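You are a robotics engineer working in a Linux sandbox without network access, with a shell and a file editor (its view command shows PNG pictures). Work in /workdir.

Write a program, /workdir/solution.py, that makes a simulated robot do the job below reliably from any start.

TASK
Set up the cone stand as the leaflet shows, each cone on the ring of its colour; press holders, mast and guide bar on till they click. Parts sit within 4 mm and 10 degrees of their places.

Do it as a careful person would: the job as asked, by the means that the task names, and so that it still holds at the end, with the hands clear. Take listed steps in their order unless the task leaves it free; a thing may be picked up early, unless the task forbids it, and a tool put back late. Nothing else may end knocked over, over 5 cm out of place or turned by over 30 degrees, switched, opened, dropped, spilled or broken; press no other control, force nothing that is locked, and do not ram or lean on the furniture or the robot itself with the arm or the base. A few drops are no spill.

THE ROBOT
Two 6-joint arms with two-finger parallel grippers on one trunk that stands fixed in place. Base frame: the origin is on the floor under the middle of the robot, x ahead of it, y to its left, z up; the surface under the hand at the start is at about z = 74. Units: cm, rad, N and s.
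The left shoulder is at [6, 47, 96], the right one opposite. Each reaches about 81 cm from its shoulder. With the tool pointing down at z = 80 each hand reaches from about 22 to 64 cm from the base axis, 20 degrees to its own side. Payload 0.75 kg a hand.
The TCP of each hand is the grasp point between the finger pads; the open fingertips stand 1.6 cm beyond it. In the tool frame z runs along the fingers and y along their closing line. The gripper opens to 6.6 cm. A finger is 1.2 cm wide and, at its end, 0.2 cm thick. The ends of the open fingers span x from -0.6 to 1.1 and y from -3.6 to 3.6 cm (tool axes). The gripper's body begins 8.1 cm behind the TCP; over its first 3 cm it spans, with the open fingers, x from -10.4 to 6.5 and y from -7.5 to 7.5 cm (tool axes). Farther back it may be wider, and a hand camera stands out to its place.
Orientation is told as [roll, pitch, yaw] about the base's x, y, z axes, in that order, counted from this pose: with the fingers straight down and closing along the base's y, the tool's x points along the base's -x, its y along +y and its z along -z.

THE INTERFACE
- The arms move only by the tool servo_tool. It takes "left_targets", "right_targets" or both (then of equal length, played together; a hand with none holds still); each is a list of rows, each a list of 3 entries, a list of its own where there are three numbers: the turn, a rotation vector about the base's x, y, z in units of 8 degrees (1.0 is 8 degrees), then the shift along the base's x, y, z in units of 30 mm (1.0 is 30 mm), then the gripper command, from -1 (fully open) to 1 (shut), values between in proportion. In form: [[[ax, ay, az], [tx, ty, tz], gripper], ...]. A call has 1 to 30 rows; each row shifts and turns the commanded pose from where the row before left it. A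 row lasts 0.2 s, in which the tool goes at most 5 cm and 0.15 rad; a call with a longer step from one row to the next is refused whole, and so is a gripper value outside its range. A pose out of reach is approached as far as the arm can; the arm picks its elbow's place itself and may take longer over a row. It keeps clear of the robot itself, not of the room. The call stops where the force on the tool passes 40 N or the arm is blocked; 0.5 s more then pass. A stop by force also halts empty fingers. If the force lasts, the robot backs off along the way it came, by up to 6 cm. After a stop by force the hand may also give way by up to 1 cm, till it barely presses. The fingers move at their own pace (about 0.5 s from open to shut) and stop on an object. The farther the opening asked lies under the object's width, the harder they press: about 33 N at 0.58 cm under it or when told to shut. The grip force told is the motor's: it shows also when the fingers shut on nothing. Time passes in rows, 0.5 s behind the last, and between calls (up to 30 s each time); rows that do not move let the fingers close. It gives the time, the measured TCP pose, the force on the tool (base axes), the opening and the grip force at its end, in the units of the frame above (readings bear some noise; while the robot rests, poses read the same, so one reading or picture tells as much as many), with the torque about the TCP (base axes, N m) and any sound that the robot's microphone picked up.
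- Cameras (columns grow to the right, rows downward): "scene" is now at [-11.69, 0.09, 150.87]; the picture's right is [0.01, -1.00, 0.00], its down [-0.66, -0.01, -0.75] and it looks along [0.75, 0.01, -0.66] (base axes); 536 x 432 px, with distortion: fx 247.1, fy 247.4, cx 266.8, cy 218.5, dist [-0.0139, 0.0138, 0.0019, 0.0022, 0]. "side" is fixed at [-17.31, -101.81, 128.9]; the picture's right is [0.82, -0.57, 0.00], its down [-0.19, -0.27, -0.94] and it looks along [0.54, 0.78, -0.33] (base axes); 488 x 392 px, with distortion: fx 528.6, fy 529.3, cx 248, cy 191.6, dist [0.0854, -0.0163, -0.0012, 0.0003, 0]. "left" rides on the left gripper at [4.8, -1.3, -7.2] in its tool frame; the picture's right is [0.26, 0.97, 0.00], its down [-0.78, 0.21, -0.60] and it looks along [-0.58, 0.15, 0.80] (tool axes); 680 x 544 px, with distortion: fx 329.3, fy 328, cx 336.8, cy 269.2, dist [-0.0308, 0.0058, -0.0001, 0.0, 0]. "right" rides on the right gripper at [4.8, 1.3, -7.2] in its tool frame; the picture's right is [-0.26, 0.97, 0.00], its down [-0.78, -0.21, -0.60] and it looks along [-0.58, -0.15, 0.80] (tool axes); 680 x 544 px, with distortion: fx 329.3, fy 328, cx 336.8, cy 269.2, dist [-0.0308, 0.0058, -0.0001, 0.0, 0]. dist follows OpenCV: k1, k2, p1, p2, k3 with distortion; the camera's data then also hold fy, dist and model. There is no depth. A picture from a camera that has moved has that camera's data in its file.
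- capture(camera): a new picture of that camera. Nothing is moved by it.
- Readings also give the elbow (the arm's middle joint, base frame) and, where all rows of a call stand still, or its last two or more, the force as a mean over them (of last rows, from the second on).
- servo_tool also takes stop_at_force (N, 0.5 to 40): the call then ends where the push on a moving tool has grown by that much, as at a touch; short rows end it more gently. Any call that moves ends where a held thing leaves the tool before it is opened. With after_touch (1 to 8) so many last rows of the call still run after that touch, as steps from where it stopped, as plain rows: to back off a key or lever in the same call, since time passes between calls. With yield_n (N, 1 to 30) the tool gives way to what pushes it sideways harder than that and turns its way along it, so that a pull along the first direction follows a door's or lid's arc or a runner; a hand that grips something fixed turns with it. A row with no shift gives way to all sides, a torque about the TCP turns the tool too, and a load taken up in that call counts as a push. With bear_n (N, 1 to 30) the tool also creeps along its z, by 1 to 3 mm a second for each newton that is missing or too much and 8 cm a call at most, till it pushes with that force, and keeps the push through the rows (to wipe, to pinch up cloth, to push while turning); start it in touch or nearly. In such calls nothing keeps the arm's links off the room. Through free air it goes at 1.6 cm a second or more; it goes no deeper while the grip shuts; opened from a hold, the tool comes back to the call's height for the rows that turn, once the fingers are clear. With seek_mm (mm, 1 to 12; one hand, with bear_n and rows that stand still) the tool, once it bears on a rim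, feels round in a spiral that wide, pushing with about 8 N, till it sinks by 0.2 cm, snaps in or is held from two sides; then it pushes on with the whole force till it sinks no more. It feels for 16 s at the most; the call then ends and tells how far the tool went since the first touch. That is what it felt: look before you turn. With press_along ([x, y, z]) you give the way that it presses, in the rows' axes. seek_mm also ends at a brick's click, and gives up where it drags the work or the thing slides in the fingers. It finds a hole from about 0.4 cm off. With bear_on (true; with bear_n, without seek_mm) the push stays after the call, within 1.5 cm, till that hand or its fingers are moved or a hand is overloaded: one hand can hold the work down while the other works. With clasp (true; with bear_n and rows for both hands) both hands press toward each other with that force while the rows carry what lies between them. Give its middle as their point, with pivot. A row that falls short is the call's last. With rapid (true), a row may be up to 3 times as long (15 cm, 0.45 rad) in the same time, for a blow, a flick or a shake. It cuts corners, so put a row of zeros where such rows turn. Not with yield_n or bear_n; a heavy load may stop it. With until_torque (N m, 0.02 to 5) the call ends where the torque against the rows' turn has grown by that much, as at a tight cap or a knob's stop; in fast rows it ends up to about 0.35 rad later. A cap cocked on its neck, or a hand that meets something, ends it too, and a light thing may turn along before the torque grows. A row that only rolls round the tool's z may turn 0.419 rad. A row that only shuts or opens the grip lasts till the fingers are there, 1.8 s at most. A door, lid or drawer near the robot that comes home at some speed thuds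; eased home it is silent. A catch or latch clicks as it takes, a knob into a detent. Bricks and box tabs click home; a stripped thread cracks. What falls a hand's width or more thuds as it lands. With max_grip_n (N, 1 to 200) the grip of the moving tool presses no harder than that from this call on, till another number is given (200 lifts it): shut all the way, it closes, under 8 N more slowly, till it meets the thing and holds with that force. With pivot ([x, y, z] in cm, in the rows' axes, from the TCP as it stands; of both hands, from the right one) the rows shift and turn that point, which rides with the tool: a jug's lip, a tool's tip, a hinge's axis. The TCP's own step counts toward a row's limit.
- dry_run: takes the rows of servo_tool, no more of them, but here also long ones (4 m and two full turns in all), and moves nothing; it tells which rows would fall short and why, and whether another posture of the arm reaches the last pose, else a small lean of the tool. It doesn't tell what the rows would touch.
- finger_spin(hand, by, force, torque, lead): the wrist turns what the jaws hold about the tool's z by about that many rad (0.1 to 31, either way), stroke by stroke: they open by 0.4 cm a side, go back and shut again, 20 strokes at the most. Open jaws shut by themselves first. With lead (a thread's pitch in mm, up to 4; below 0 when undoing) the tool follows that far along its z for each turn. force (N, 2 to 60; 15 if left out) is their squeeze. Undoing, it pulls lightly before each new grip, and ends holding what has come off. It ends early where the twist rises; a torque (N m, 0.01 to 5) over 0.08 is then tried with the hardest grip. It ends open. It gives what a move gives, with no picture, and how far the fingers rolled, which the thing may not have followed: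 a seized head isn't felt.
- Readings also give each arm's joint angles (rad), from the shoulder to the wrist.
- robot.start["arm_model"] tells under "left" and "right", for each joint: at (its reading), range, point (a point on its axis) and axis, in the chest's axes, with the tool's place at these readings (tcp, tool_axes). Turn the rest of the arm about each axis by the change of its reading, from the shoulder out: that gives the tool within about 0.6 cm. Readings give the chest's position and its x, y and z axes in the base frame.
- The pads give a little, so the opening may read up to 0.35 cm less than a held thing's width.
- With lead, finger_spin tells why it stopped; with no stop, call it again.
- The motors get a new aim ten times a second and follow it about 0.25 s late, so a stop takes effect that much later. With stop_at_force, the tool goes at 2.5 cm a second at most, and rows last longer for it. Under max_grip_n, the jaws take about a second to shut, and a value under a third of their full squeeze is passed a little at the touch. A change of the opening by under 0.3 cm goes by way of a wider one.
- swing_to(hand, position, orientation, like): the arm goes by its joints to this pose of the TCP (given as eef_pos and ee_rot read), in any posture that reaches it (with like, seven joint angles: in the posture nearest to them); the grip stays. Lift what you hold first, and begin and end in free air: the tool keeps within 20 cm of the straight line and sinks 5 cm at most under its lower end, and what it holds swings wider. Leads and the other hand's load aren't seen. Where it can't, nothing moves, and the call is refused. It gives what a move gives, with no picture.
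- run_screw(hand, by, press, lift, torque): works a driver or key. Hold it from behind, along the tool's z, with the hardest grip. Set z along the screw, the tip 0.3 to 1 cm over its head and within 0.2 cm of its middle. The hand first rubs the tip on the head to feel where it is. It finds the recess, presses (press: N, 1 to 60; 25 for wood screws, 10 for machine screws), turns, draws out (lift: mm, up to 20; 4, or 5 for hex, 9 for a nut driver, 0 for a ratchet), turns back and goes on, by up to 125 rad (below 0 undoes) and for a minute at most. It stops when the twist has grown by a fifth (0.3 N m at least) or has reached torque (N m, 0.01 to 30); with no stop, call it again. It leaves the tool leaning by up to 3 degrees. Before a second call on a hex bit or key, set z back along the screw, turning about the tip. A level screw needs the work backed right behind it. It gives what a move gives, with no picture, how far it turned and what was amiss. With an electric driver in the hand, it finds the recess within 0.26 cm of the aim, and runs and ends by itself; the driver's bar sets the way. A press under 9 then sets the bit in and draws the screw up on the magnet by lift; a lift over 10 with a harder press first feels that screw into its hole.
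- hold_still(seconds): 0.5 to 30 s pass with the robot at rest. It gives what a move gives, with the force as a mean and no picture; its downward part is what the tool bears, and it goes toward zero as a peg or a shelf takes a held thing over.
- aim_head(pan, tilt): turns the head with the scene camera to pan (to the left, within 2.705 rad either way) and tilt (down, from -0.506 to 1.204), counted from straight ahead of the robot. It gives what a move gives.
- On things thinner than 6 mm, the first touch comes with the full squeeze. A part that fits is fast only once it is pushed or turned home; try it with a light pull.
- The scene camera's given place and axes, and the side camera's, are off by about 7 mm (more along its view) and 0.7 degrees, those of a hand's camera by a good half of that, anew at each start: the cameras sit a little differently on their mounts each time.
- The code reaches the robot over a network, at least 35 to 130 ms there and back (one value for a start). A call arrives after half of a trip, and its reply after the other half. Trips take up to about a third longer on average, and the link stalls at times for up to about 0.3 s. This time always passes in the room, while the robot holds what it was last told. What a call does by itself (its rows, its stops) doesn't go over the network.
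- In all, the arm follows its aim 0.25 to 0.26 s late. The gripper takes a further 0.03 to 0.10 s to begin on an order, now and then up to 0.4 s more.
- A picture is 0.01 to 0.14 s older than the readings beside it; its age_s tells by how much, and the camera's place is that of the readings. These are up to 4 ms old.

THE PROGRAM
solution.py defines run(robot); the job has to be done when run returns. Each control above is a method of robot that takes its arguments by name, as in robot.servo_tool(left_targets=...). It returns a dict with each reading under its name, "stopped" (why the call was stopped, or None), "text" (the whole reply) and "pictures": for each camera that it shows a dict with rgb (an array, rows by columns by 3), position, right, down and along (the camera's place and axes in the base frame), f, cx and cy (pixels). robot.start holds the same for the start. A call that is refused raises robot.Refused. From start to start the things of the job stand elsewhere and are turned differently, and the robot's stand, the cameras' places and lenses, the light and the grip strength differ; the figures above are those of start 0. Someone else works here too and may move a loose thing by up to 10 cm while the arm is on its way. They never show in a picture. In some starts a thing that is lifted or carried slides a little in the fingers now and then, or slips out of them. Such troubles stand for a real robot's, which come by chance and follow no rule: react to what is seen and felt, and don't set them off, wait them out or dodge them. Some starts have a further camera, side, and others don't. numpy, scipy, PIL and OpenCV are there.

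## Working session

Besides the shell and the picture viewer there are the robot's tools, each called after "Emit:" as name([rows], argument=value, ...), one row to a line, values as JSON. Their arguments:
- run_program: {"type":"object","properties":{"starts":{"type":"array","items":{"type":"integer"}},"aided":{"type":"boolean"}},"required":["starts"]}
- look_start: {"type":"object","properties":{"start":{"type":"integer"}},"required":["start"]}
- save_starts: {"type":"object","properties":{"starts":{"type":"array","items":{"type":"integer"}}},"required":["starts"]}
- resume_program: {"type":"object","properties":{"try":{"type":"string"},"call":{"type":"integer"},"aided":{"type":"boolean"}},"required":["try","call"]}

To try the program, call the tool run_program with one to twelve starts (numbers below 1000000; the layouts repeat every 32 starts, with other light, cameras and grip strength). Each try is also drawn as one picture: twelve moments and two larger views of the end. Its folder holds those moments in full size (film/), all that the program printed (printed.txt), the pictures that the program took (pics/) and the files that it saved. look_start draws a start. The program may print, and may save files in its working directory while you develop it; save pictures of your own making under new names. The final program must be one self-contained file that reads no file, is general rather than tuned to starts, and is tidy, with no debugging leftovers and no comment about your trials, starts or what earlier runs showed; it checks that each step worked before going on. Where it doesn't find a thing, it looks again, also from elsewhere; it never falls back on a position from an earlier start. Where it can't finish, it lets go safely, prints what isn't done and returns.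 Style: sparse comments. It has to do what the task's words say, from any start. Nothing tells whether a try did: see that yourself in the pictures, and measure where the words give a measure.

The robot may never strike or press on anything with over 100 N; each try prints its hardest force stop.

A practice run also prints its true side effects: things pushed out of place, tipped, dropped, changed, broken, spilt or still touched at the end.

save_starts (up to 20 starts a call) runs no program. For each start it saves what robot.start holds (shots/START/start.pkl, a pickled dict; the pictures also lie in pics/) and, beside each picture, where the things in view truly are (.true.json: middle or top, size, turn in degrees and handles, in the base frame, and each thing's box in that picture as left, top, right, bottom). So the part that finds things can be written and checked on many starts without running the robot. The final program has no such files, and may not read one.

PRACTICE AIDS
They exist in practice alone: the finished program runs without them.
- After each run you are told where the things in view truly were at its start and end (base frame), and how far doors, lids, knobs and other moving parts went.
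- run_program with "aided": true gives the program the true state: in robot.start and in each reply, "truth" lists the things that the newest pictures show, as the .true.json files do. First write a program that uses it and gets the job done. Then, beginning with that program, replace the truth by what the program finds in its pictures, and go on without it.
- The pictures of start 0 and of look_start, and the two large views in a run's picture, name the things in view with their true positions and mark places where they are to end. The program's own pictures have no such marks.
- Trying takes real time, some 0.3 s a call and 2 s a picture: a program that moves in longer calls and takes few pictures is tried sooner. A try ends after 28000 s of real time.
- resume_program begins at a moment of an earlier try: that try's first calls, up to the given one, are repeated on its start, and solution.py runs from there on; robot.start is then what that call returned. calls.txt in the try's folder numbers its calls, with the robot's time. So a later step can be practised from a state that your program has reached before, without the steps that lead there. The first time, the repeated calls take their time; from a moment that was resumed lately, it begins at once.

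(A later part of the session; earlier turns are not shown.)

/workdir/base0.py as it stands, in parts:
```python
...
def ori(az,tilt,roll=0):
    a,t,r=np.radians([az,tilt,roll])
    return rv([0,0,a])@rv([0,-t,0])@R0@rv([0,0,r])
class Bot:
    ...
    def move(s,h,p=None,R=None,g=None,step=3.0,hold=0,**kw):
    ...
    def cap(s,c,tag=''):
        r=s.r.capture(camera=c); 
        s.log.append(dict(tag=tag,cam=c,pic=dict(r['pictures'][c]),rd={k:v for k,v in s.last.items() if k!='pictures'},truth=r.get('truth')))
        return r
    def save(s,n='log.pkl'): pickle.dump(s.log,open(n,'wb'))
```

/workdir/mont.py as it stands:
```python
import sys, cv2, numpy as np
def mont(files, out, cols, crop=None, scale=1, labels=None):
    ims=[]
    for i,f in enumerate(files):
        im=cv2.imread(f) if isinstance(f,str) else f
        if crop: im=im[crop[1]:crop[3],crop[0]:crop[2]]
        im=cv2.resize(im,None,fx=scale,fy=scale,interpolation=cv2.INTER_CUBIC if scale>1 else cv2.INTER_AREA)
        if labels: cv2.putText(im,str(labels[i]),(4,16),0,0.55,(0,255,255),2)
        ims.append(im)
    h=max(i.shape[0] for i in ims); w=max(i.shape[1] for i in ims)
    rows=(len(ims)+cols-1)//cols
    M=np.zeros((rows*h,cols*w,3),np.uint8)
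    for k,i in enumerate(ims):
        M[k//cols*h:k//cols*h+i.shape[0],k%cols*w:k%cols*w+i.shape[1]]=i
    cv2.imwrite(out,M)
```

```bash
cd /workdir; ls -R runs/004_start0 | head -80; head -c 5000 runs/004_start0/printed.txt; head -8 runs/004_start0/calls.txt
```

```text
runs/004_start0:
calls.txt
film
film.png
log.pkl
pics
printed.txt
solution.py

runs/004_start0/film:
00_0s.png
01_7s.png
02_7s.png
03_13s.png
04_19s.png
05_19s.png
06_26s.png
07_26s.png
08_34s.png
09_34s.png
10_34s.png
11_35s.png

runs/004_start0/pics:
000_left.json
000_left.png
000_right.json
000_right.png
000_scene.json
000_scene.png
000_side.json
000_side.png
002_left.json
002_left.png
005_left.json
005_left.png
007_left.json
007_left.png
010_left.json
010_left.png
012_left.json
012_left.png
014_left.json
014_left.png
016_left.json
016_left.png
020_left.json
020_left.png
022_left.json
022_left.png
024_left.json
024_left.png
027_left.json
027_left.png
029_left.json
029_left.png
033_right.json
033_right.png
035_right.json
035_right.png
037_right.json
037_right.png
041_right.json
041_right.png
042_scene.json
042_scene.png
043_side.json
043_side.png
left t 1.5 cmd [ 36.  15. 104.] err [ 0.02 -0.2  -0.37] [0.4  0.51 0.17] F [4.3, -3.7, 1.1] gap 6.62 None
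clock: 1.5
left_eef_pos: [36.02, 14.8, 103.63]
left_ee_rot: [0.021, 0.021, -0.002]
left_contact_force: [4.3, -3.7, 1.1]
left_torque: [0.0, 0.06, -0.05]
left_finger_gap: 6.62
left_finger_force: 0.1
left_joint angles: [0.819, 0.302, 0.0, 1.244, 0.002, 1.625, 0.817]
left_elbow: [15.89, 36.29, 122.87]
right_eef_pos: [36.91, -29.58, 100.23]
right_ee_rot: [-0.009, 0.012, 0.004]
right_contact_force: [0.8, 0.5, 0.4]
right_torque: [-0.01, 0.08, -0.03]
right_finger_gap: 6.61
right_finger_force: 0.1
right_joint angles: [0.515, 0.012, 0.0, 1.749, -0.002, 1.395, 0.511]
right_elbow: [11.4, -43.94, 125.99]
left joints allow a turn about the tool's z of: [3.84, -2.094]
chest position: [-0.01, -0.0, 96.0]
chest axes: [[1.0, 0.0, 0.0], [0.0, 1.0, 0.0], [0.0, 0.0, 1.0]]
head pan, tilt: [0.01, 0.724]
dict_keys(['stopped', 'text', 'clock', 'left_eef_pos', 'left_ee_rot', 'left_contact_force', 'left_torque', 'left_finger_gap', 'left_finger_force', 'left_joint angles', 'left_elbow', 'right_eef_pos', 'right_ee_rot', 'right_contact_force', 'right_torque', 'right_finger_gap', 'right_finger_force', 'right_joint angles', 'right_elbow', "left joints allow a turn about the tool's z of", 'chest position', 'chest axes', 'head pan, tilt', 'truth', 'pictures']) []
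taken
dict_keys(['stopped', 'text', 'taken', 'truth', 'pictures'])
{'stopped': None, 'text': 'left hand would fall short: row 1 (row 1: the arm is stretched; short by 17.3 cm and 0.0 rad; no clear posture reaches the last pose from here)', 'left hand would fall short': 'row 1 (row 1: the arm is stretched; short by 17.3 cm and 0.0 rad; no clear posture reaches the last pose from here)', 'truth': [{'name': 'overlock cone', 'centre': [43.2, -35.3, 79.3], 'size': [5.6, 5.6, 10.6], 'yaw': 91.0, 'tilt': 0, 'foot_top_z': [74.0, 84.6]}, {'name': 'overlock cone', 'centre': [52.7, 30.9, 80.6], 'size': [5.6, 5.6, 10.6], 'yaw': -54.0, 'tilt': 0, 'foot_top_z': [75.3, 85.9]}, {'name': 'overlock cone', 'centre': [54.6, -34.8, 79.3], 'size': [5.6, 5.6, 10.6], 'yaw': 179.0, 'tilt': 0, 'foot_top_z': [74.0, 84.6]}, {'name': 'overlock cone', 'centre': [40.7, 39.7, 76.3], 'size': [5.6, 5.6, 10.6], 'yaw': -165.0, 'tilt': 96, 'foot_top_z': [72.2, 80.5]}, {'name': 'cone holder', 'centre': [64.0, 32.7, 77.0], 'size': [4.8, 4.8, 4.2], 'yaw': -106.0, 'tilt': 31, 'foot_top_z': [73.7, 80.3]}, {'name': 'cone holder', 'centre': [41.8, 21.5, 77.4], 'size': [4.8, 4.8, 4.2], 'yaw': 23.0, 'tilt': 0, 'foot_top_z': [75.3, 79.5]}, {'name': 'cone holder', 'centre': [42.5, -24.0, 77.4], 'size': [4.8, 4.8, 4.2], 'yaw': -57.0, 'tilt': 0, 'foot_top_z': [75.3, 79.5]}, {'name': 'cone holder', 'centre': [65.0, -27.4, 77.4], 'size': [4.8, 4.8, 4.2], 'yaw': -111.0, 'tilt': 0, 'foot_top_z': [75.3, 79.5]}, {'name': 'stand mast', 'centre': [47.5, 0.6, 76.6], 'size': [1.6, 1.6, 25.2], 'yaw': -116.0, 'tilt': 90, 'foot_top_z': [75.8, 77.4]}, {'name': 'guide bar', 'centre': [41.7, 0.5, 76.3], 'size': [26.0, 1.6, 1.7], 'yaw': -90.0, 'tilt': 0, 'foot_top_z': [75.5, 77.2]}, {'name': 'cone stand board', 'centre': [52.5, 0.5, 75.3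], 'size': [62.0, 30.0, 2.7], 'yaw': -90.0, 'tilt': 0, 'foot_top_z': [74.0, 76.7]}, {'name': 'stand base', 'centre': [58.0, 0.5, 78.3], 'size': [31.0, 9.2, 6.0], 'yaw': -90.0, 'tilt': 0, 'foot_top_z': [75.3, 81.3]}], 'pictures': {}}
left t 3.3 cmd [ 48.  10. 100.] err [-0.21  0.2   0.59] [-0.79  0.42 -0.27] F [0.2, -0.9, 1.1] gap 6.62 None
left t 4.7 cmd [ 56.   8. 100.] err [-0.29  0.35 -0.22] [-0.03  0.73 -0.48] F [-4.6, 3.6, -0.4] gap 6.62 None
left t 6.5 cmd [50. 12. 92.] err [-0.19  0.01  0.56] [-1.22  0.14  0.  ] F [-0.9, 1.4, 0.3] gap 6.62 None
left t 7.9 cmd [52.  5. 87.] err [-0.46  0.42 -0.14] [-0.26  1.28 -0.62] F [-4.4, 4.0, -0.1] gap 6.62 None
left t 9.6 cmd [45. 12. 88.] err [-0.28  0.12 -1.07] [ 0.23  0.95 -0.51] F [4.5, -4.6, -1.9] gap 6.62 None
left t 10.9 cmd [46. 12. 81.] err [-0.28  0.07  0.68] [-0.98 -0.29 -0.49] F [1.1, 0.2, 2.4] gap 6.62 None
left t 12.5 cmd [44. 12. 90.] err [-0.46  0.49 -1.28] [0.54 1.42 0.08] F [0.1, -1.0, -1.5] gap 6.62 None
left t 13.9 cmd [41.  21.5 86. ] err [-0.16  0.12 -0.33] [ 0.23  1.09 -0.29] F [3.3, -2.5, -0.7] gap 6.62 None
left t 15.0 cmd [41.  21.5 82. ] err [0.04 0.   0.89] [-0.69 -0.17 -0.29] F [1.7, 0.2, 1.1] gap 6.62 None
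left t 16.5 cmd [41.  21.5 92. ] err [-0.43  0.3  -0.86] [ 0.4   1.49 -0.12] F [0.7, -1.1, -1.5] gap 6.62 None
left t 19.3 cmd [40. 33. 90.] err [-0.15 -0.06  0.15] [ 0.86  0.36 -0.27] F [3.9, -2.1, -0.1] gap 6.62 None
left t 20.6 cmd [40. 33. 85.] err [-0.19  0.1   0.79] [ 0.17 -0.69 -0.42] F [-0.1, 1.5, 0.0] gap 6.62 None
left t 23.9 cmd [ 35.  35. 100.] err [-0.28  0.1  -0.14] [-0.23  0.8   0.12] F [0.3, -0.6, -1.9] gap 6.62 None
right t 25.9 cmd [ 42. -12.  95.] err [-0.05 -0.27 -0.25] [ 0.02 -0.11 -0.09] F [-3.9, -3.7, -1.1] gap 6.61 None
right t 27.6 cmd [ 46. -12.  82.] err [-0.37 -0.32 -0.08] [-0.48  0.44 -0.2 ] F [-3.7, -2.6,1 1.5 s servo_tool
2 1.6 s capture
3 1.7 s dry_run
4 3.3 s servo_tool
5 3.4 s capture
6 4.7 s servo_tool
7 4.8 s capture
8 6.5 s servo_tool
```

```bash
cd /workdir; python3 -c "
from mont import *
r=lambda n: cv2.rotate(cv2.imread(f'runs/004_start0/pics/{n}.png'),cv2.ROTATE_180)
mont([r(n) for n in ['005_left','007_left','010_left','012_left']],'v/a.png',2,scale=1.4)
mont([r(n) for n in ['016_left','022_left','029_left','035_right','037_right','041_right']],'v/b.png',3,scale=1)
"
```

```text
(no output)
```

View /workdir/v/a.png

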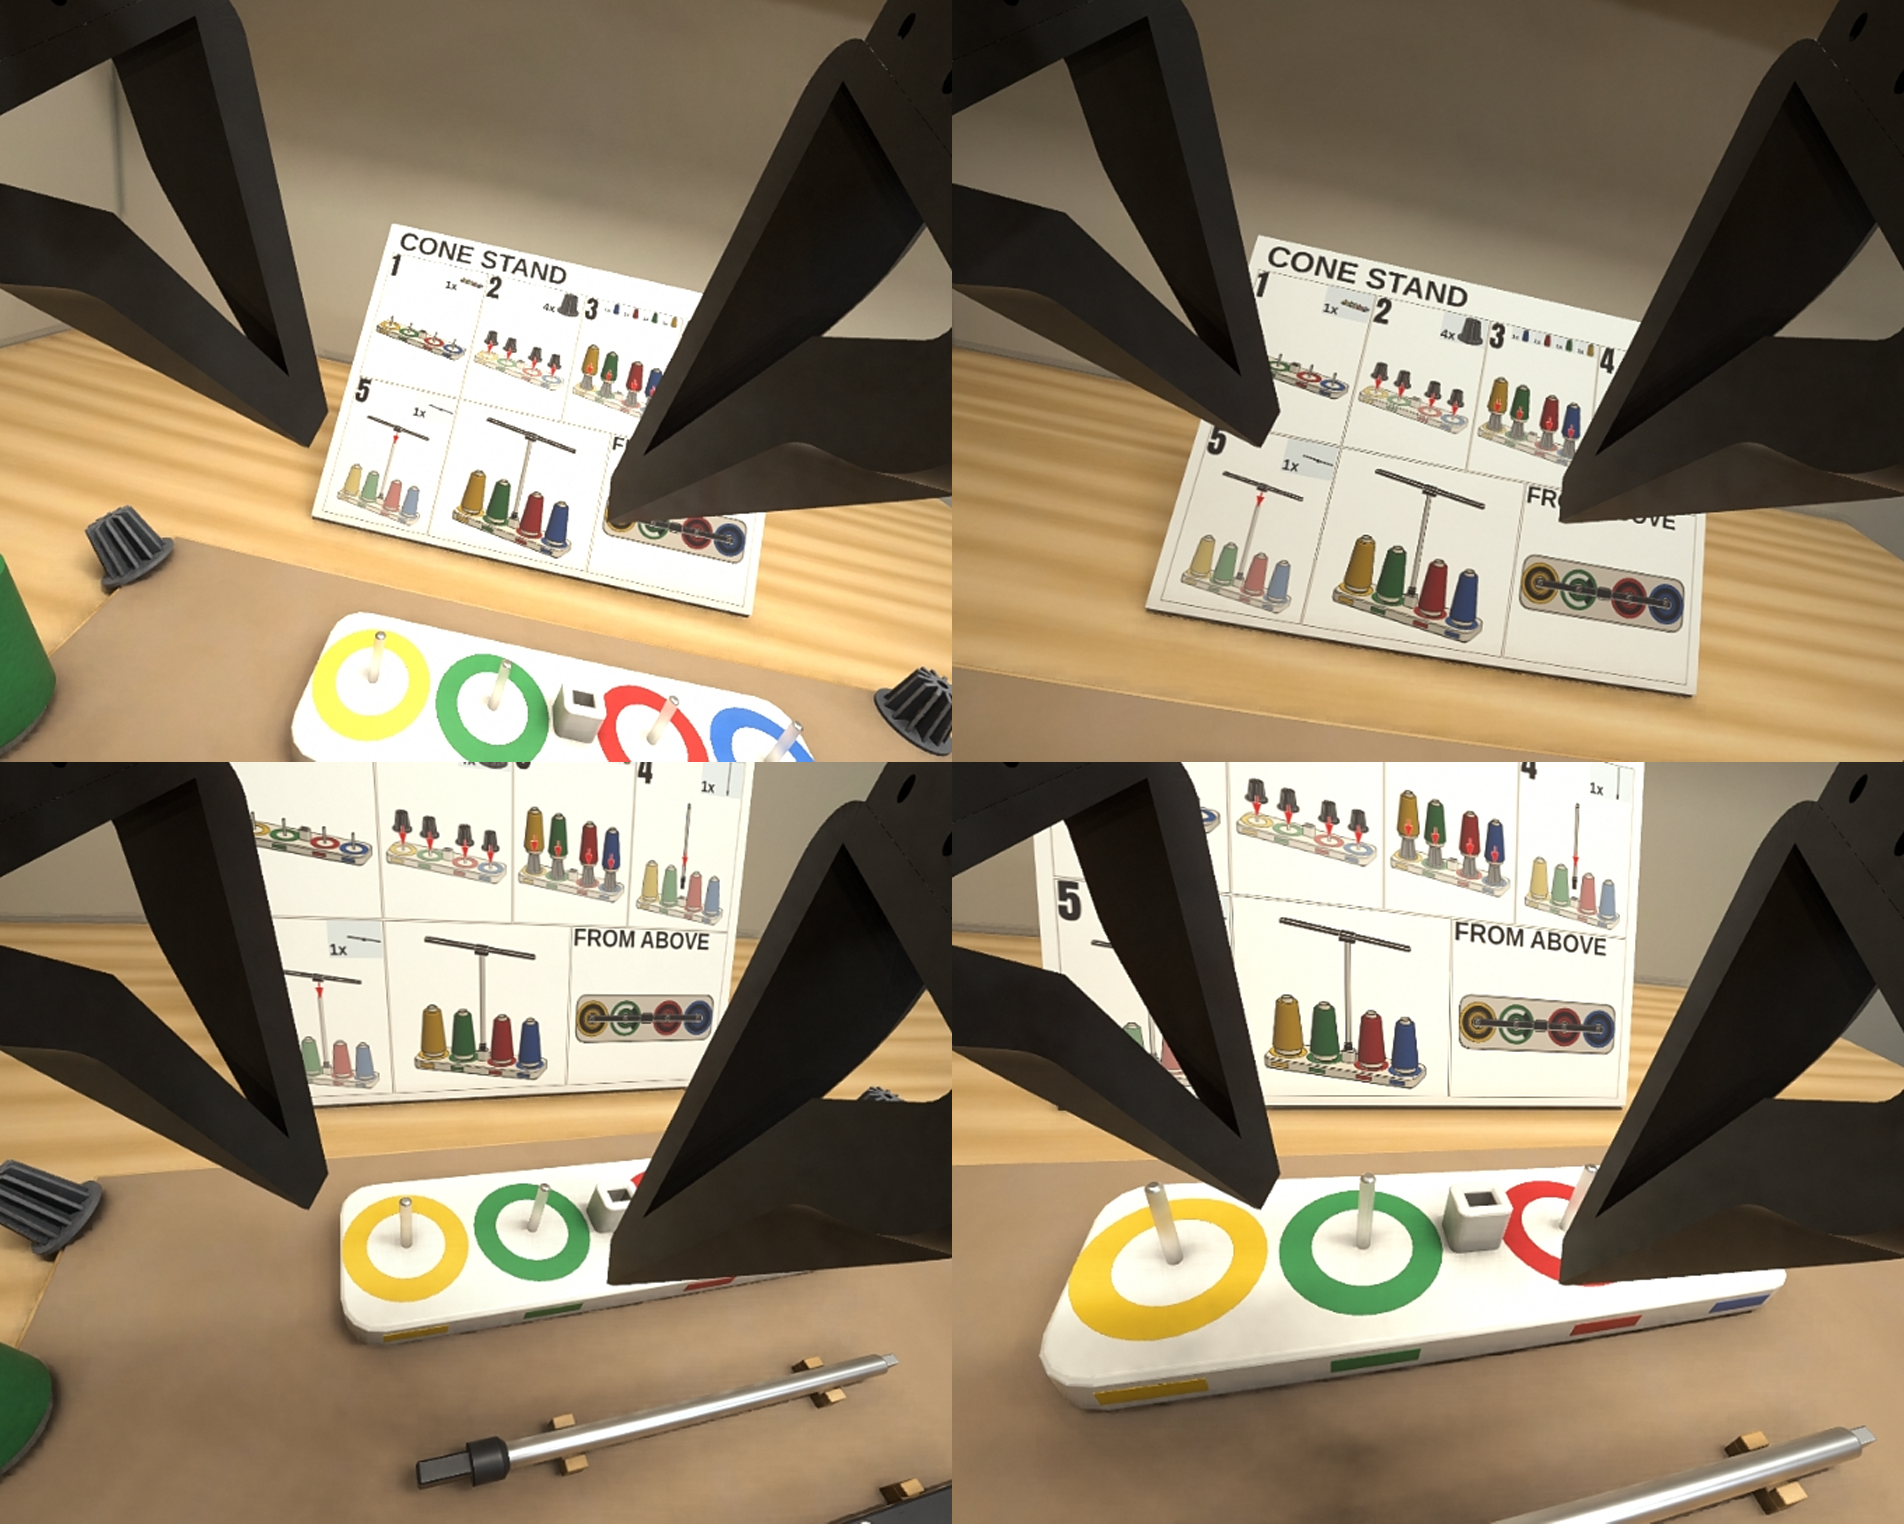

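View /workdir/v/b.png

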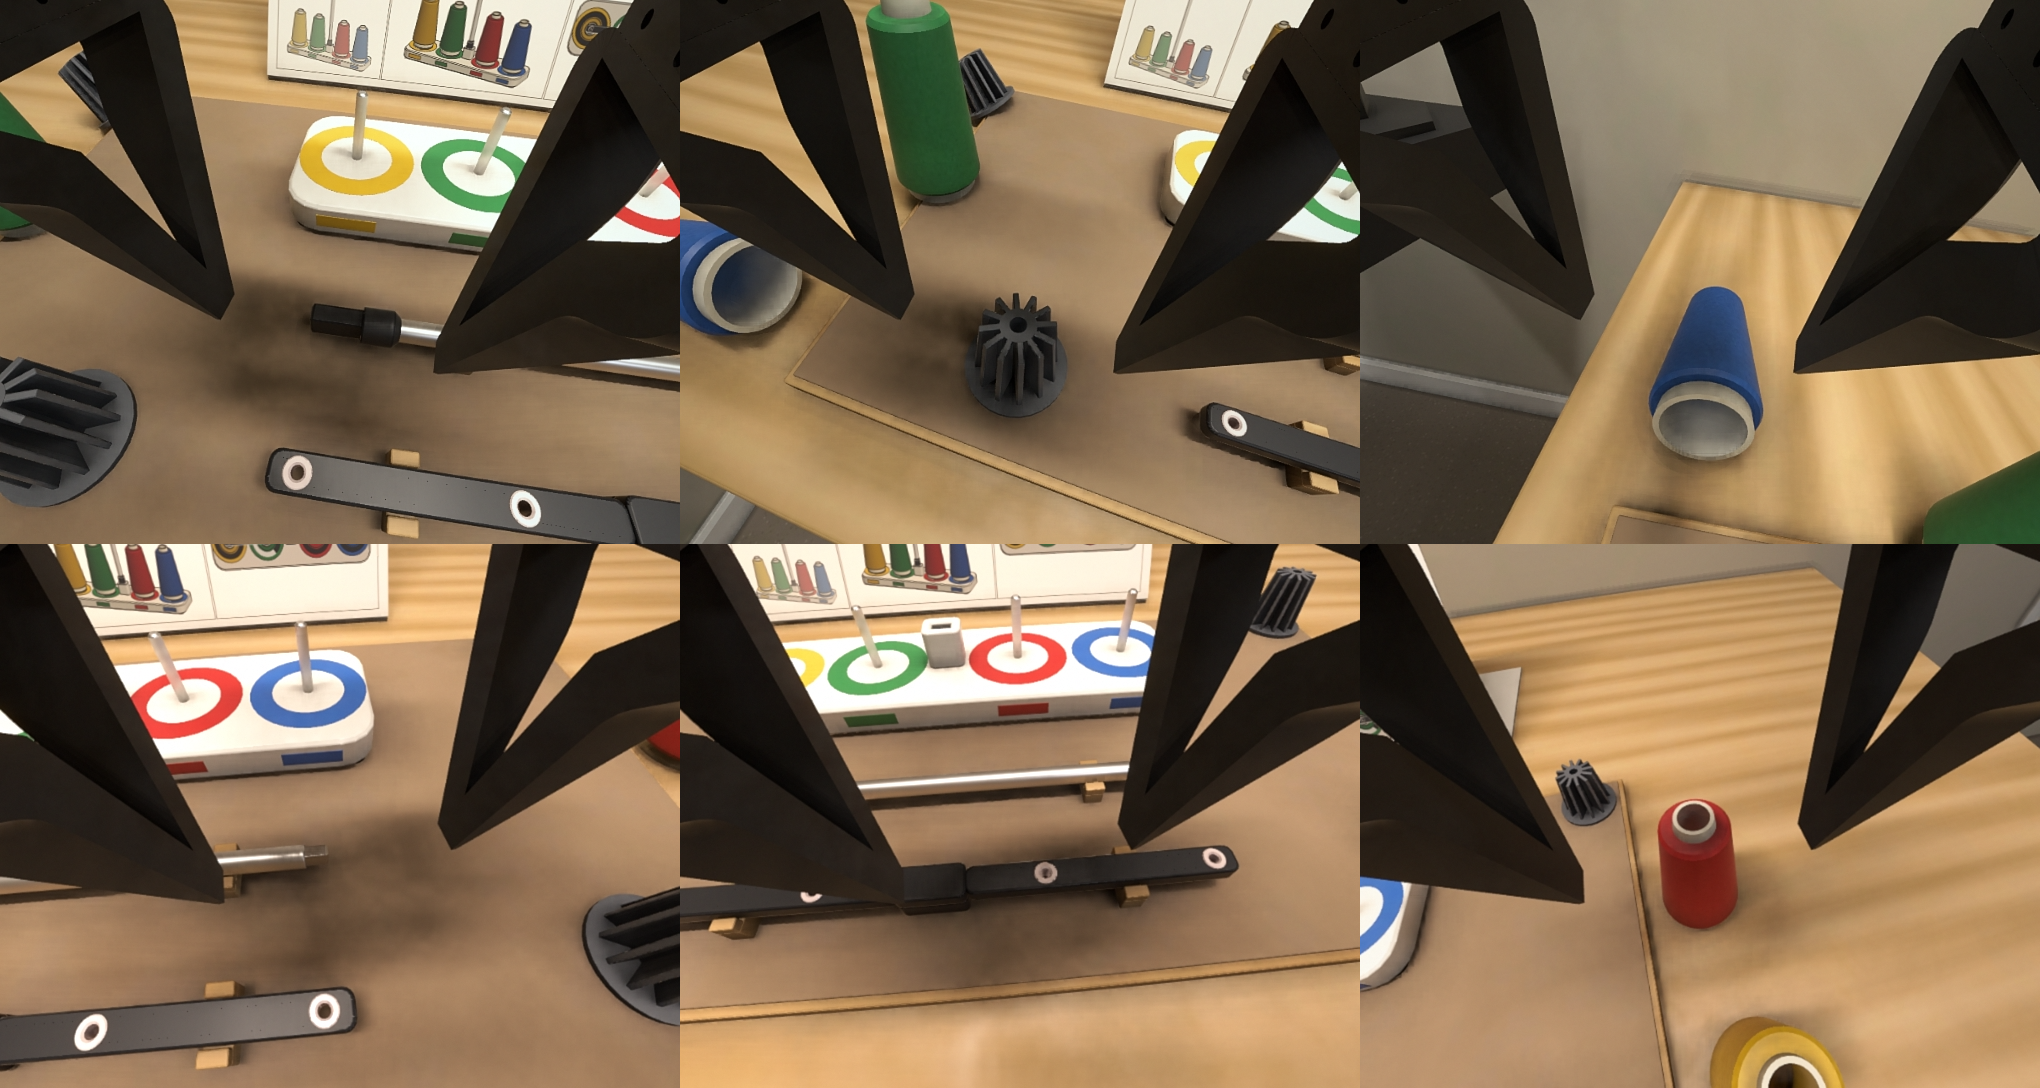

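```bash
cd /workdir
cat > e2.py <<'E'
def run(robot):
    b=Bot(robot)
    B=np.array([t['centre'] for t in robot.start['truth'] if t['name']=='stand base'][0])
    rng=np.random.default_rng(1)
    M=[]
    def mv(h,*a,**k):
        b.move(h,*a,**k); M.append((h,b.cmd[h],{k:v for k,v in b.last.items() if k not in('pictures','truth','text')}))
    mv('right',[35,-35,100],ori(0,0))
    for h,s in (('left',1),('right',-1)):
        for (dx,dy,z,az,tl,rl) in [(-10,8,95,0,0,0),(-8,6,90,-30,0,0),(-5,4,90,-40,20,0),(-3,8,88,-40,30,0),(-2,2,90,-45,40,0),(-2,2,95,-60,30,0),(-4,5,93,-80,30,0),
                                   (-5,5,90,-45,55,0),(-8,8,86,-45,60,0),(-10,0,90,0,25,0),(-12,5,100,0,-10,0),(-4,4,90,-45,30,40),(-4,4,90,-45,30,-40),(-4,4,90,-45,45,90),(-4,4,90,-45,45,180),(-8,8,92,-45,80,180),(-8,8,98,-45,60,90),(-10,8,95,0,0,0)]:
            mv(h,[B[0]+dx,B[1]+s*dy,z],ori(s*az,tl,-s*rl),hold=1); b.cap(h,'cal')
        mv(h,[B[0]-4,B[1]+s*8,90],ori(-40*s,30))
        p0,Rr=b.cmd[h]
        for ax in range(3):
            for k in list(range(0,6))+list(range(5,-6,-1))+list(range(-5,1)):
                d=np.zeros(3); d[ax]=k*(0.4 if ax==2 else 0.2)
                mv(h,p0+d)
        mv(h,[35,35*s,100],ori(0,0))
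    b.save(); pickle.dump((M,robot.start['arm_model']),open('moves.pkl','wb'))
E
cat base0.py e2.py > solution.py
```

```text
(no output)
```

Emit:
run_program(starts=[5,25], aided=true)

```text
start 5: the program ran to its end; ended at 191 s after 215 calls; force stops 0; side effects: none; picture: runs/005_start5/film.png
truly, at the start (base frame, cm): overlock cone middle [56.9, -27.1, 80.6], turned -91.0 degrees; overlock cone middle [45.5, 25.7, 80.6], turned 81.0 degrees; overlock cone middle [41.6, -29.8, 80.6], turned -161.0 degrees; overlock cone middle [66.3, 28.3, 76.4], turned -104.0 degrees; cone holder middle [27.7, 20.9, 77.4], turned 149.0 degrees; cone holder middle [48.8, 36.5, 76.1], turned -11.0 degrees; cone holder middle [38.5, -19.0, 77.4], turned -90.0 degrees; cone holder middle [27.7, -25.6, 77.4], turned 28.0 degrees; stand mast middle [37.5, 0.6, 76.6], turned -123.0 degrees; guide bar middle [32.1, -4.1, 76.4], turned -96.0 degrees; cone stand board middle [42.5, 0.5, 75.3], turned -90.0 degrees; stand base middle [48.0, 0.5, 78.3], turned -90.0 degrees; cone stand leaflet middle [72.1, 0.6, 87.3], turned -82.0 degrees
truly, at the end (base frame, cm): overlock cone middle [56.9, -27.1, 80.6], turned -91.0 degrees; overlock cone middle [45.5, 25.7, 80.6], turned 81.0 degrees; overlock cone middle [41.6, -29.8, 80.6], turned -161.0 degrees; overlock cone middle [66.3, 28.3, 76.4], turned -104.0 degrees; cone holder middle [27.7, 20.9, 77.4], turned 149.0 degrees; cone holder middle [48.8, 36.5, 76.1], turned -11.0 degrees; cone holder middle [38.5, -19.0, 77.4], turned -90.0 degrees; cone holder middle [27.7, -25.6, 77.4], turned 28.0 degrees; stand mast middle [37.5, 0.6, 76.6], turned -123.0 degrees; guide bar middle [32.1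, -4.1, 76.4], turned -96.0 degrees; cone stand board middle [42.5, 0.5, 75.3], turned -90.0 degrees; stand base middle [48.0, 0.5, 78.3], turned -90.0 degrees
 -7.5 90.8] err [ 1.89  3.44 -6.93] [ 18.99 -22.84  -0.51] F [-0.5, 0.1, -2.8] gap 6.6 None
right t 172.5 cmd [44.  -7.5 91.2] err [ 1.92  3.47 -6.9 ] [ 19.12 -22.88  -0.56] F [-0.1, 1.1, -2.9] gap 6.6 None
right t 173.3 cmd [44.  -7.5 91.6] err [ 1.91  3.45 -6.9 ] [ 19.04 -22.8   -0.49] F [0.0, 1.2, -2.0] gap 6.6 None
right t 174.1 cmd [44.  -7.5 92. ] err [ 1.92  3.54 -6.84] [ 19.2  -22.96  -0.43] F [-0.1, 1.2, -2.4] gap 6.6 None
right t 174.9 cmd [44.  -7.5 92. ] err [ 1.93  3.54 -6.82] [ 19.1  -22.89  -0.54] F [0.2, 1.0, -3.7] gap 6.6 None
right t 175.7 cmd [44.  -7.5 91.6] err [ 1.93  3.59 -6.33] [ 19.27 -22.97  -0.46] F [-0.5, 0.0, -1.0] gap 6.6 None
right t 176.5 cmd [44.  -7.5 91.2] err [ 2.02  3.64 -5.77] [ 19.72 -23.27  -0.55] F [0.0, -0.4, 1.0] gap 6.6 None
right t 177.3 cmd [44.  -7.5 90.8] err [ 2.03  3.72 -5.29] [ 19.98 -23.59  -0.54] F [-1.9, -1.8, 1.2] gap 6.6 None
right t 178.1 cmd [44.  -7.5 90.4] err [ 2.07  3.7  -5.29] [ 20.08 -23.65  -0.5 ] F [-1.3, -1.1, 2.3] gap 6.6 None
right t 178.9 cmd [44.  -7.5 90. ] err [ 2.04  3.68 -5.31] [ 20.   -23.56  -0.63] F [-1.9, -1.3, 2.4] gap 6.6 None
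right t 179.7 cmd [44.  -7.5 89.6] err [ 2.02  3.68 -5.31] [ 19.96 -23.6   -0.6 ] F [-1.9, -1.6, 2.1] gap 6.6 None
right t 180.5 cmd [44.  -7.5 89.2] err [ 2.05  3.67 -5.26] [ 20.07 -23.66  -0.56] F [-1.5, -1.4, 0.9] gap 6.6 None
right t 181.2 cmd [44.  -7.5 88.8] err [ 2.03  3.64 -5.24] [ 20.09 -23.64  -0.57] F [-1.5, -1.2, 1.7] gap 6.6 None
right t 182.0 cmd [44.  -7.5 88.4] err [ 1.99  3.62 -5.31] [ 19.98 -23.58  -0.61] F [-1.2, -0.6, 2.0] gap 6.6 None
right t 182.8 cmd [44.  -7.5 88. ] err [ 1.97  3.62 -5.32] [ 20.01 -23.56  -0.5 ] F [-1.1, -1.6, 1.3] gap 6.6 None
right t 183.6 cmd [44.  -7.5 88. ] err [ 1.98  3.63 -5.32] [ 19.96 -23.6   -0.53] F [-1.9, -2.5, 1.9] gap 6.6 None
right t 184.4 cmd [44.  -7.5 88.4] err [ 1.99  3.61 -5.73] [ 20.01 -23.56  -0.5 ] F [-1.0, -0.9, -1.3] gap 6.6 None
right t 185.2 cmd [44.  -7.5 88.8] err [ 1.94  3.56 -6.24] [ 19.71 -23.28  -0.48] F [0.7, 0.8, -1.3] gap 6.6 None
right t 186.0 cmd [44.  -7.5 89.2] err [ 1.88  3.5  -6.76] [ 19.27 -22.98  -0.59] F [0.1, 0.9, -2.9] gap 6.6 None
right t 186.8 cmd [44.  -7.5 89.6] err [ 1.91  3.49 -6.87] [ 19.19 -22.97  -0.49] F [1.3, 1.2, -2.9] gap 6.6 None
right t 187.7 cmd [44.  -7.5 90. ] err [ 1.91  3.56 -6.8 ] [ 19.24 -23.    -0.5 ] F [0.9, 1.0, -3.0] gap 6.6 None
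right t 190.5 cmd [ 35. -35. 100.] err [ 2.28  4.16 -5.05] [ -0.55 -31.51  -0.31] F [2.8, 2.5, -0.6] gap 6.6 None

start 25: the program ran to its end; ended at 187 s after 215 calls; force stops 0; side effects: none; picture: runs/005_start25/film.png
truly, at the start (base frame, cm): overlock cone middle [58.0, -21.0, 80.6], turned -90.0 degrees; overlock cone middle [57.0, 29.1, 80.6], turned 65.0 degrees; overlock cone middle [41.0, -18.0, 80.6], turned 60.0 degrees; overlock cone middle [44.0, 37.1, 79.3], turned -170.0 degrees; cone holder middle [33.1, 28.9, 77.4], turned -48.0 degrees; cone holder middle [46.6, 22.0, 77.4], turned -22.0 degrees; cone holder middle [45.0, -34.7, 76.1], turned 150.0 degrees; cone holder middle [33.1, -29.9, 77.4], turned 58.0 degrees; stand mast middle [42.5, 0.6, 76.6], turned -120.0 degrees; guide bar middle [36.7, 0.5, 76.3], turned -90.0 degrees; cone stand board middle [47.5, 0.5, 75.3], turned -90.0 degrees; stand base middle [53.0, 0.5, 78.3], turned -90.0 degrees
truly, at the end (base frame, cm): overlock cone middle [58.0, -21.0, 80.6], turned -90.0 degrees; overlock cone middle [57.0, 29.1, 80.6], turned 65.0 degrees; overlock cone middle [41.0, -18.0, 80.6], turned 60.0 degrees; overlock cone middle [44.0, 37.1, 79.3], turned -170.0 degrees; cone holder middle [33.1, 28.9, 77.4], turned -48.0 degrees; cone holder middle [46.6, 22.0, 77.4], turned -22.0 degrees; cone holder middle [45.0, -34.7, 76.1], turned 150.0 degrees; cone holder middle [33.1, -29.9, 77.4], turned 58.0 degrees; stand mast middle [42.5, 0.6, 76.6], turned -120.0 degrees; guide bar middle [36.7, 0.5, 76.3], turned -90.0 degrees; cone stand board middle [47.5, 0.5, 75.3], turned -90.0 degrees; stand base middle [53.0, 0.5, 78.3], turned -90.0 degrees
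90.8] err [ 1.65  0.44 -6.66] [-22.72 -27.42  92.58] F [-0.7, -0.1, -1.8] gap 6.61 None
right t 168.6 cmd [49.  -7.5 91.2] err [ 1.59  0.38 -7.05] [-22.62 -27.05  92.73] F [0.2, -0.4, -1.8] gap 6.61 None
right t 169.4 cmd [49.  -7.5 91.6] err [ 1.49  0.34 -7.44] [-22.53 -26.62  92.9 ] F [-0.1, -0.7, -2.9] gap 6.61 None
right t 170.2 cmd [49.  -7.5 92. ] err [ 1.46  0.29 -7.52] [-22.48 -26.49  92.95] F [0.4, 1.2, -2.8] gap 6.61 None
right t 171.0 cmd [49.  -7.5 92. ] err [ 1.47  0.3  -7.47] [-22.52 -26.53  93.07] F [0.6, 1.4, -2.2] gap 6.61 None
right t 171.8 cmd [49.  -7.5 91.6] err [ 1.53  0.37 -7.03] [-22.64 -26.87  92.81] F [1.8, 0.8, -1.0] gap 6.61 None
right t 172.6 cmd [49.  -7.5 91.2] err [ 1.66  0.44 -6.53] [-22.73 -27.3   92.63] F [1.7, 0.7, -0.8] gap 6.61 None
right t 173.4 cmd [49.  -7.5 90.8] err [ 1.81  0.53 -6.07] [-22.88 -27.8   92.43] F [0.1, -0.6, 0.4] gap 6.61 None
right t 174.2 cmd [49.  -7.5 90.4] err [ 1.93  0.61 -5.58] [-23.05 -28.41  92.38] F [1.8, -0.3, 0.7] gap 6.61 None
right t 175.0 cmd [49.  -7.5 90. ] err [ 2.02  0.69 -5.15] [-23.08 -28.84  92.2 ] F [0.8, 0.3, 1.0] gap 6.61 None
right t 175.8 cmd [49.  -7.5 89.6] err [ 2.03  0.7  -5.08] [-23.06 -28.95  92.15] F [1.0, 1.1, 1.1] gap 6.61 None
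right t 176.6 cmd [49.  -7.5 89.2] err [ 2.04  0.71 -5.07] [-23.06 -28.95  92.15] F [0.7, 0.3, 2.1] gap 6.61 None
right t 177.4 cmd [49.  -7.5 88.8] err [ 2.08  0.73 -5.05] [-23.04 -28.99  92.26] F [1.3, 0.4, 1.7] gap 6.61 None
right t 178.2 cmd [49.  -7.5 88.4] err [ 2.06  0.74 -5.05] [-23.04 -28.99  92.26] F [1.2, 1.4, 0.6] gap 6.61 None
right t 179.0 cmd [49.  -7.5 88. ] err [ 2.01  0.72 -5.12] [-23.04 -28.99  92.26] F [0.3, -0.5, 1.4] gap 6.61 None
right t 179.8 cmd [49.  -7.5 88. ] err [ 2.    0.71 -5.15] [-23.04 -28.99  92.26] F [1.1, 0.4, 2.1] gap 6.61 None
right t 180.6 cmd [49.  -7.5 88.4] err [ 1.89  0.68 -5.59] [-22.88 -28.66  92.38] F [-1.3, -1.1, 0.9] gap 6.61 None
right t 181.4 cmd [49.  -7.5 88.8] err [ 1.78  0.59 -6.07] [-22.8  -28.17  92.58] F [-0.9, -0.1, -0.3] gap 6.61 None
right t 182.2 cmd [49.  -7.5 89.2] err [ 1.68  0.49 -6.52] [-22.79 -27.78  92.62] F [0.1, 0.2, -1.4] gap 6.61 None
right t 183.1 cmd [49.  -7.5 89.6] err [ 1.57  0.4  -6.98] [-22.72 -27.21  92.79] F [0.2, -0.3, -1.4] gap 6.61 None
right t 183.9 cmd [49.  -7.5 90. ] err [ 1.46  0.32 -7.45] [-22.59 -26.63  92.91] F [0.2, 1.4, -2.5] gap 6.61 None
right t 186.7 cmd [ 35. -35. 100.] err [ 2.25  0.98 -5.37] [14.9  -6.92 98.11] F [4.4, 0.4, 0.0] gap 6.61 None
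```

```bash
cd /workdir; for r in 005_start5 005_start25; do grep -n '' runs/$r/printed.txt | sed -n '2,21p;90,110p' | cut -c1-250 | awk 'NR>=11 && NR<=20 || NR>=31'; done
```

```text
12:left t 17.1 cmd [ 36.    5.5 100. ] err [  6.94   0.29 -10.25] [-26.25 -56.14 -45.69] F [3.5, -2.7, -3.3] gap 6.62 None
13:left t 18.0 cmd [44.   4.5 90. ] err [-1.07  1.3  -0.24] [  3.3  -32.38 -36.08] F [3.4, -3.1, -2.4] gap 6.62 None
14:left t 21.1 cmd [44.   4.5 90. ] err [-1.34  1.33  0.42] [ -3.1   -6.96 -48.49] F [-3.2, 2.7, -0.1] gap 6.62 None
15:left t 24.6 cmd [44.   4.5 90. ] err [-0.81  1.46 -0.43] [ 32.86 -56.2  -50.39] F [2.3, -1.7, -1.4] gap 6.62 None
16:left t 25.5 cmd [44.   4.5 90. ] err [-0.82  1.47 -0.42] [  89.05 -100.35 -100.07] F [1.8, -2.5, -2.5] gap 6.62 None
17:left t 26.6 cmd [40.   8.5 92. ] err [ 2.24 -1.26 -1.34] [ 110.68 -117.63  -40.2 ] F [1.1, -1.8, -1.1] gap 6.62 None
18:left t 28.1 cmd [40.   8.5 98. ] err [ 2.18 -0.84 -6.62] [ 53.34 -66.84 -48.85] F [-0.4, -0.4, -2.3] gap 6.62 None
19:left t 31.2 cmd [38.   8.5 95. ] err [ 2.52 -0.74 -5.3 ] [-11.5   -1.63 -97.71] F [-3.3, 3.5, 0.1] gap 6.62 None
20:left t 33.3 cmd [44.   8.5 90. ] err [ 2.23 -0.89 -6.1 ] [ 28.28 -25.16 -91.69] F [2.7, -1.7, -0.1] gap 6.62 None
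21:left t 34.1 cmd [44.   8.5 90. ] err [ 2.22 -0.91 -6.09] [ 28.17 -25.12 -91.57] F [2.9, -2.9, -0.9] gap 6.62 None
100:right t 109.3 cmd [38.   0.5 90. ] err [-0.2  -0.38 -0.31] [-0.36  0.02  0.06] F [-2.3, -5.3, -0.6] gap 6.6 None
101:right t 110.8 cmd [ 36.   -4.5 100. ] err [ 0.63  1.82 -5.51] [ -2.25 -14.29  -0.  ] F [-0.8, -0.8, -2.4] gap 6.6 None
102:right t 112.9 cmd [44.  -3.5 90. ] err [ 0.65  1.89 -3.84] [  2.06 -14.2   -5.25] F [0.2, 0.2, 1.6] gap 6.6 None
103:right t 115.2 cmd [44.  -3.5 90. ] err [ 0.14  1.74 -5.65] [ 21.96   4.27 -21.71] F [2.3, 3.1, -2.4] gap 6.6 None
104:right t 119.7 cmd [44.  -3.5 90. ] err [ 0.24  1.74 -4.38] [  1.88  10.25 -30.78] F [-2.3, -3.7, 1.1] gap 6.6 None
105:right t 122.4 cmd [44.  -3.5 90. ] err [ 0.11  1.89 -4.52] [-11.95  12.23  -0.28] F [-0.7, 0.3, 1.0] gap 6.6 None
106:right t 123.9 cmd [40.  -7.5 92. ] err [ 2.22  3.65 -6.41] [-23.9   25.06  -0.71] F [2.2, 3.1, -1.8] gap 6.6 None
107:right t 127.4 cmd [40.  -7.5 98. ] err [ 2.22  3.93 -5.12] [-11.29 -10.13 -28.31] F [-0.7, -0.4, 1.1] gap 6.6 None
108:right t 130.3 cmd [38.  -7.5 95. ] err [ 2.03  3.78 -5.34] [ -0.81 -31.4   -0.33] F [-2.1, -4.9, -0.2] gap 6.6 None
109:right t 132.4 cmd [44.  -7.5 90. ] err [ 2.25  3.91 -4.85] [ 20.49 -23.55  -1.11] F [0.0, 1.6, 0.7] gap 6.6 None
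110:right t 133.2 cmd [44.  -7.5 90. ] err [ 2.19  3.98 -4.87] [ 20.29 -23.84  -0.46] F [0.2, 0.1, 1.6] gap 6.6 None
12:left t 18.3 cmd [ 41.    5.5 100. ] err [  6.72   0.31 -11.18] [-25.84 -57.8  -42.46] F [1.0, -3.2, -2.7] gap 6.6 None
13:left t 19.2 cmd [49.   4.5 90. ] err [-1.3   1.32 -1.19] [  2.95 -33.19 -32.88] F [2.8, -2.4, -2.3] gap 6.6 None
14:left t 22.3 cmd [49.   4.5 90. ] err [-1.38  1.27 -0.11] [ -6.17  -7.18 -46.69] F [-3.4, 2.3, 0.3] gap 6.6 None
15:left t 25.9 cmd [49.   4.5 90. ] err [-0.95  1.61 -1.28] [ 33.25 -54.9  -45.63] F [2.6, -1.9, -1.4] gap 6.6 None
16:left t 26.8 cmd [49.   4.5 90. ] err [-0.94  1.63 -1.27] [ 90.78 -96.37 -96.4 ] F [2.6, -2.6, -2.7] gap 6.6 None
17:left t 28.2 cmd [45.   8.5 92. ] err [ 1.45 -0.48 -0.64] [ 112.73 -115.51  -25.81] F [0.5, -0.3, 2.0] gap 6.6 None
18:left t 29.9 cmd [45.   8.5 98. ] err [ 1.18 -0.21 -6.47] [ 53.01 -74.86 -44.52] F [-0.5, -0.1, -2.8] gap 6.6 None
19:left t 32.9 cmd [43.   8.5 95. ] err [ 1.47 -0.06 -4.98] [ -17.15   -7.9  -100.43] F [-3.7, 2.7, -0.2] gap 6.6 None
20:left t 35.0 cmd [49.   8.5 90. ] err [ 1.53 -0.21 -4.57] [ 21.41 -29.05 -96.33] F [1.1, 0.0, 1.4] gap 6.6 None
21:left t 35.8 cmd [49.   8.5 90. ] err [ 1.51 -0.22 -4.64] [ 21.28 -29.03 -96.32] F [-0.3, -0.5, 1.7] gap 6.6 None
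100:right t 110.5 cmd [43.   0.5 90. ] err [ 4.87 -5.25 -1.34] [ 11.21 -25.44  46.52] F [1.8, 1.8, -1.4] gap 6.61 None
101:right t 111.4 cmd [ 41.   -4.5 100. ] err [  6.82  -0.3  -11.23] [ 25.79 -58.2   42.29] F [3.9, 2.7, -2.5] gap 6.61 None
102:right t 112.3 cmd [49.  -3.5 90. ] err [-1.19 -1.29 -1.21] [ -2.76 -33.62  32.55] F [0.3, 1.7, -1.4] gap 6.61 None
103:right t 115.5 cmd [49.  -3.5 90. ] err [-1.25 -1.26 -0.07] [ 6.4  -7.19 46.4 ] F [-4.0, -3.4, 0.1] gap 6.61 None
104:right t 119.0 cmd [49.  -3.5 90. ] err [-1.1  -1.19 -1.24] [-33.6  -56.19  47.8 ] F [4.9, 0.8, -2.2] gap 6.61 None
105:right t 119.9 cmd [49.  -3.5 90. ] err [-0.83 -1.44 -1.14] [-90.84 -98.19  97.21] F [5.0, 1.8, -2.2] gap 6.61 None
106:right t 121.3 cmd [45.  -7.5 92. ] err [ 1.92  0.88 -1.53] [-112.23 -115.25   32.25] F [1.5, 1.8, -0.8] gap 6.61 None
107:right t 122.8 cmd [45.  -7.5 98. ] err [ 1.6   0.61 -7.05] [-53.09 -70.4   44.24] F [-0.4, 0.7, -3.3] gap 6.61 None
108:right t 125.8 cmd [43.  -7.5 95. ] err [ 1.81  0.63 -5.53] [14.45 -6.54 98.02] F [-4.0, -4.1, -1.5] gap 6.61 None
109:right t 128.0 cmd [49.  -7.5 90. ] err [ 1.96  0.61 -5.14] [-23.44 -28.9   92.28] F [0.9, 1.4, 1.4] gap 6.61 None
110:right t 128.8 cmd [49.  -7.5 90. ] err [ 1.96  0.61 -5.17] [-23.44 -28.9   92.28] F [-1.5, 0.8, 2.0] gap 6.61 None
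```

```bash
cd /workdir; sed -n '8,12p' runs/005_start25/printed.txt | cut -c1-200; python3 - <<'E'
import pickle, numpy as np
M,am=pickle.load(open('runs/005_start25/moves.pkl','rb'))
for i in [7,8,9,10,11,12,15,16]:
    print(i,M[i][2]['left_joint angles'],[ (k,v) for k,v in M[i][2].items() if not any(k.startswith(p) for p in ('left_','right_','chest','head','clock'))])
E
```

```text
left t 13.2 cmd [49.   5.5 93. ] err [-0.21  0.03 -1.63] [ 0.77  2.32 -0.39] F [4.6, -4.7, -0.9] gap 6.6 None
left t 15.4 cmd [48.   5.5 90. ] err [-0.06  0.14 -1.08] [ 2.37  2.24 -3.13] F [2.6, -1.9, -2.6] gap 6.6 None
left t 16.3 cmd [45.   8.5 86. ] err [ 2.76 -2.73  2.76] [ 6.05  5.63 -3.09] F [2.0, -2.6, -3.1] gap 6.6 None
left t 17.2 cmd [43.   0.5 90. ] err [ 4.79  5.32 -1.21] [-11.16 -25.08 -46.61] F [1.8, -2.2, -1.8] gap 6.6 None
left t 18.3 cmd [ 41.    5.5 100. ] err [  6.72   0.31 -11.18] [-25.84 -57.8  -42.46] F [1.0, -3.2, -2.7] gap 6.6 None
7 [0.651, 0.675, 0.0, 1.126, 0.426, 1.025, -0.908] [('stopped', None), ("left joints allow a turn about the tool's z of", [2.094, -3.84])]
8 [0.757, 0.494, 0.0, 1.731, 1.337, 0.065, -1.388] [('stopped', None), ("left joints allow a turn about the tool's z of", [1.745, -4.712])]
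9 [0.757, 0.492, 0.0, 1.744, 1.468, 0.065, -1.52] [('stopped', None), ('left hand out of reach, approached as far as the arm can', "row 1 (row 1: the arm can't take that pose from this posture; short by 2.7 cm and 0.035 rad)"), ("left joints allow a turn about the tool's z of", [1.571, -4.887])]
10 [0.759, 0.492, 0.0, 1.744, 1.482, 0.058, -1.525] [('stopped', None), ('left hand out of reach, approached as far as the arm can', "row 1 (row 1: the arm can't take that pose from this posture; short by 1.1 cm and 0.122 rad)"), ("left joints allow a turn about the tool's z of", [1.745, -4.887])]
11 [0.759, 0.489, 0.0, 1.745, 1.433, 0.059, -1.47] [('stopped', None), ('left hand out of reach, approached as far as the arm can', "row 1 (row 1: the arm can't take that pose from this posture; short by 2.1 cm and 0.122 rad)"), ("left joints allow a turn about the tool's z of", [1.92, -4.712])]
12 [0.759, 0.489, 0.0, 1.745, 1.405, 0.061, -1.445] [('stopped', None), ('left hand out of reach, approached as far as the arm can', "row 1 (row 1: the arm can't take that pose from this posture; short by 1.9 cm and 0.105 rad)"), ("left joints allow a turn about the tool's z of", [1.745, -4.887])]
15 [0.764, 0.511, 0.0, 1.854, 3.072, 0.321, -2.8] [('stopped', None), ('left hand out of reach, approached as far as the arm can', 'row 1 (row 1: joint 4 at its end (1 is at the shoulder); short by 0.2 cm and 0.07 rad)'), ("left joints allow a turn about the tool's z of", [0.175, -5.76])]
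16 [0.745, 0.513, 0.0, 2.046, 3.063, 0.848, -2.806] [('stopped', None), ('left hand out of reach, approached as far as the arm can', 'row 3 (row 3: joint 4 at its end (1 is at the shoulder); short by 0.7 cm and 0.07 rad)'), ("left joints allow a turn about the tool's z of", [0.175, -5.76])]
```

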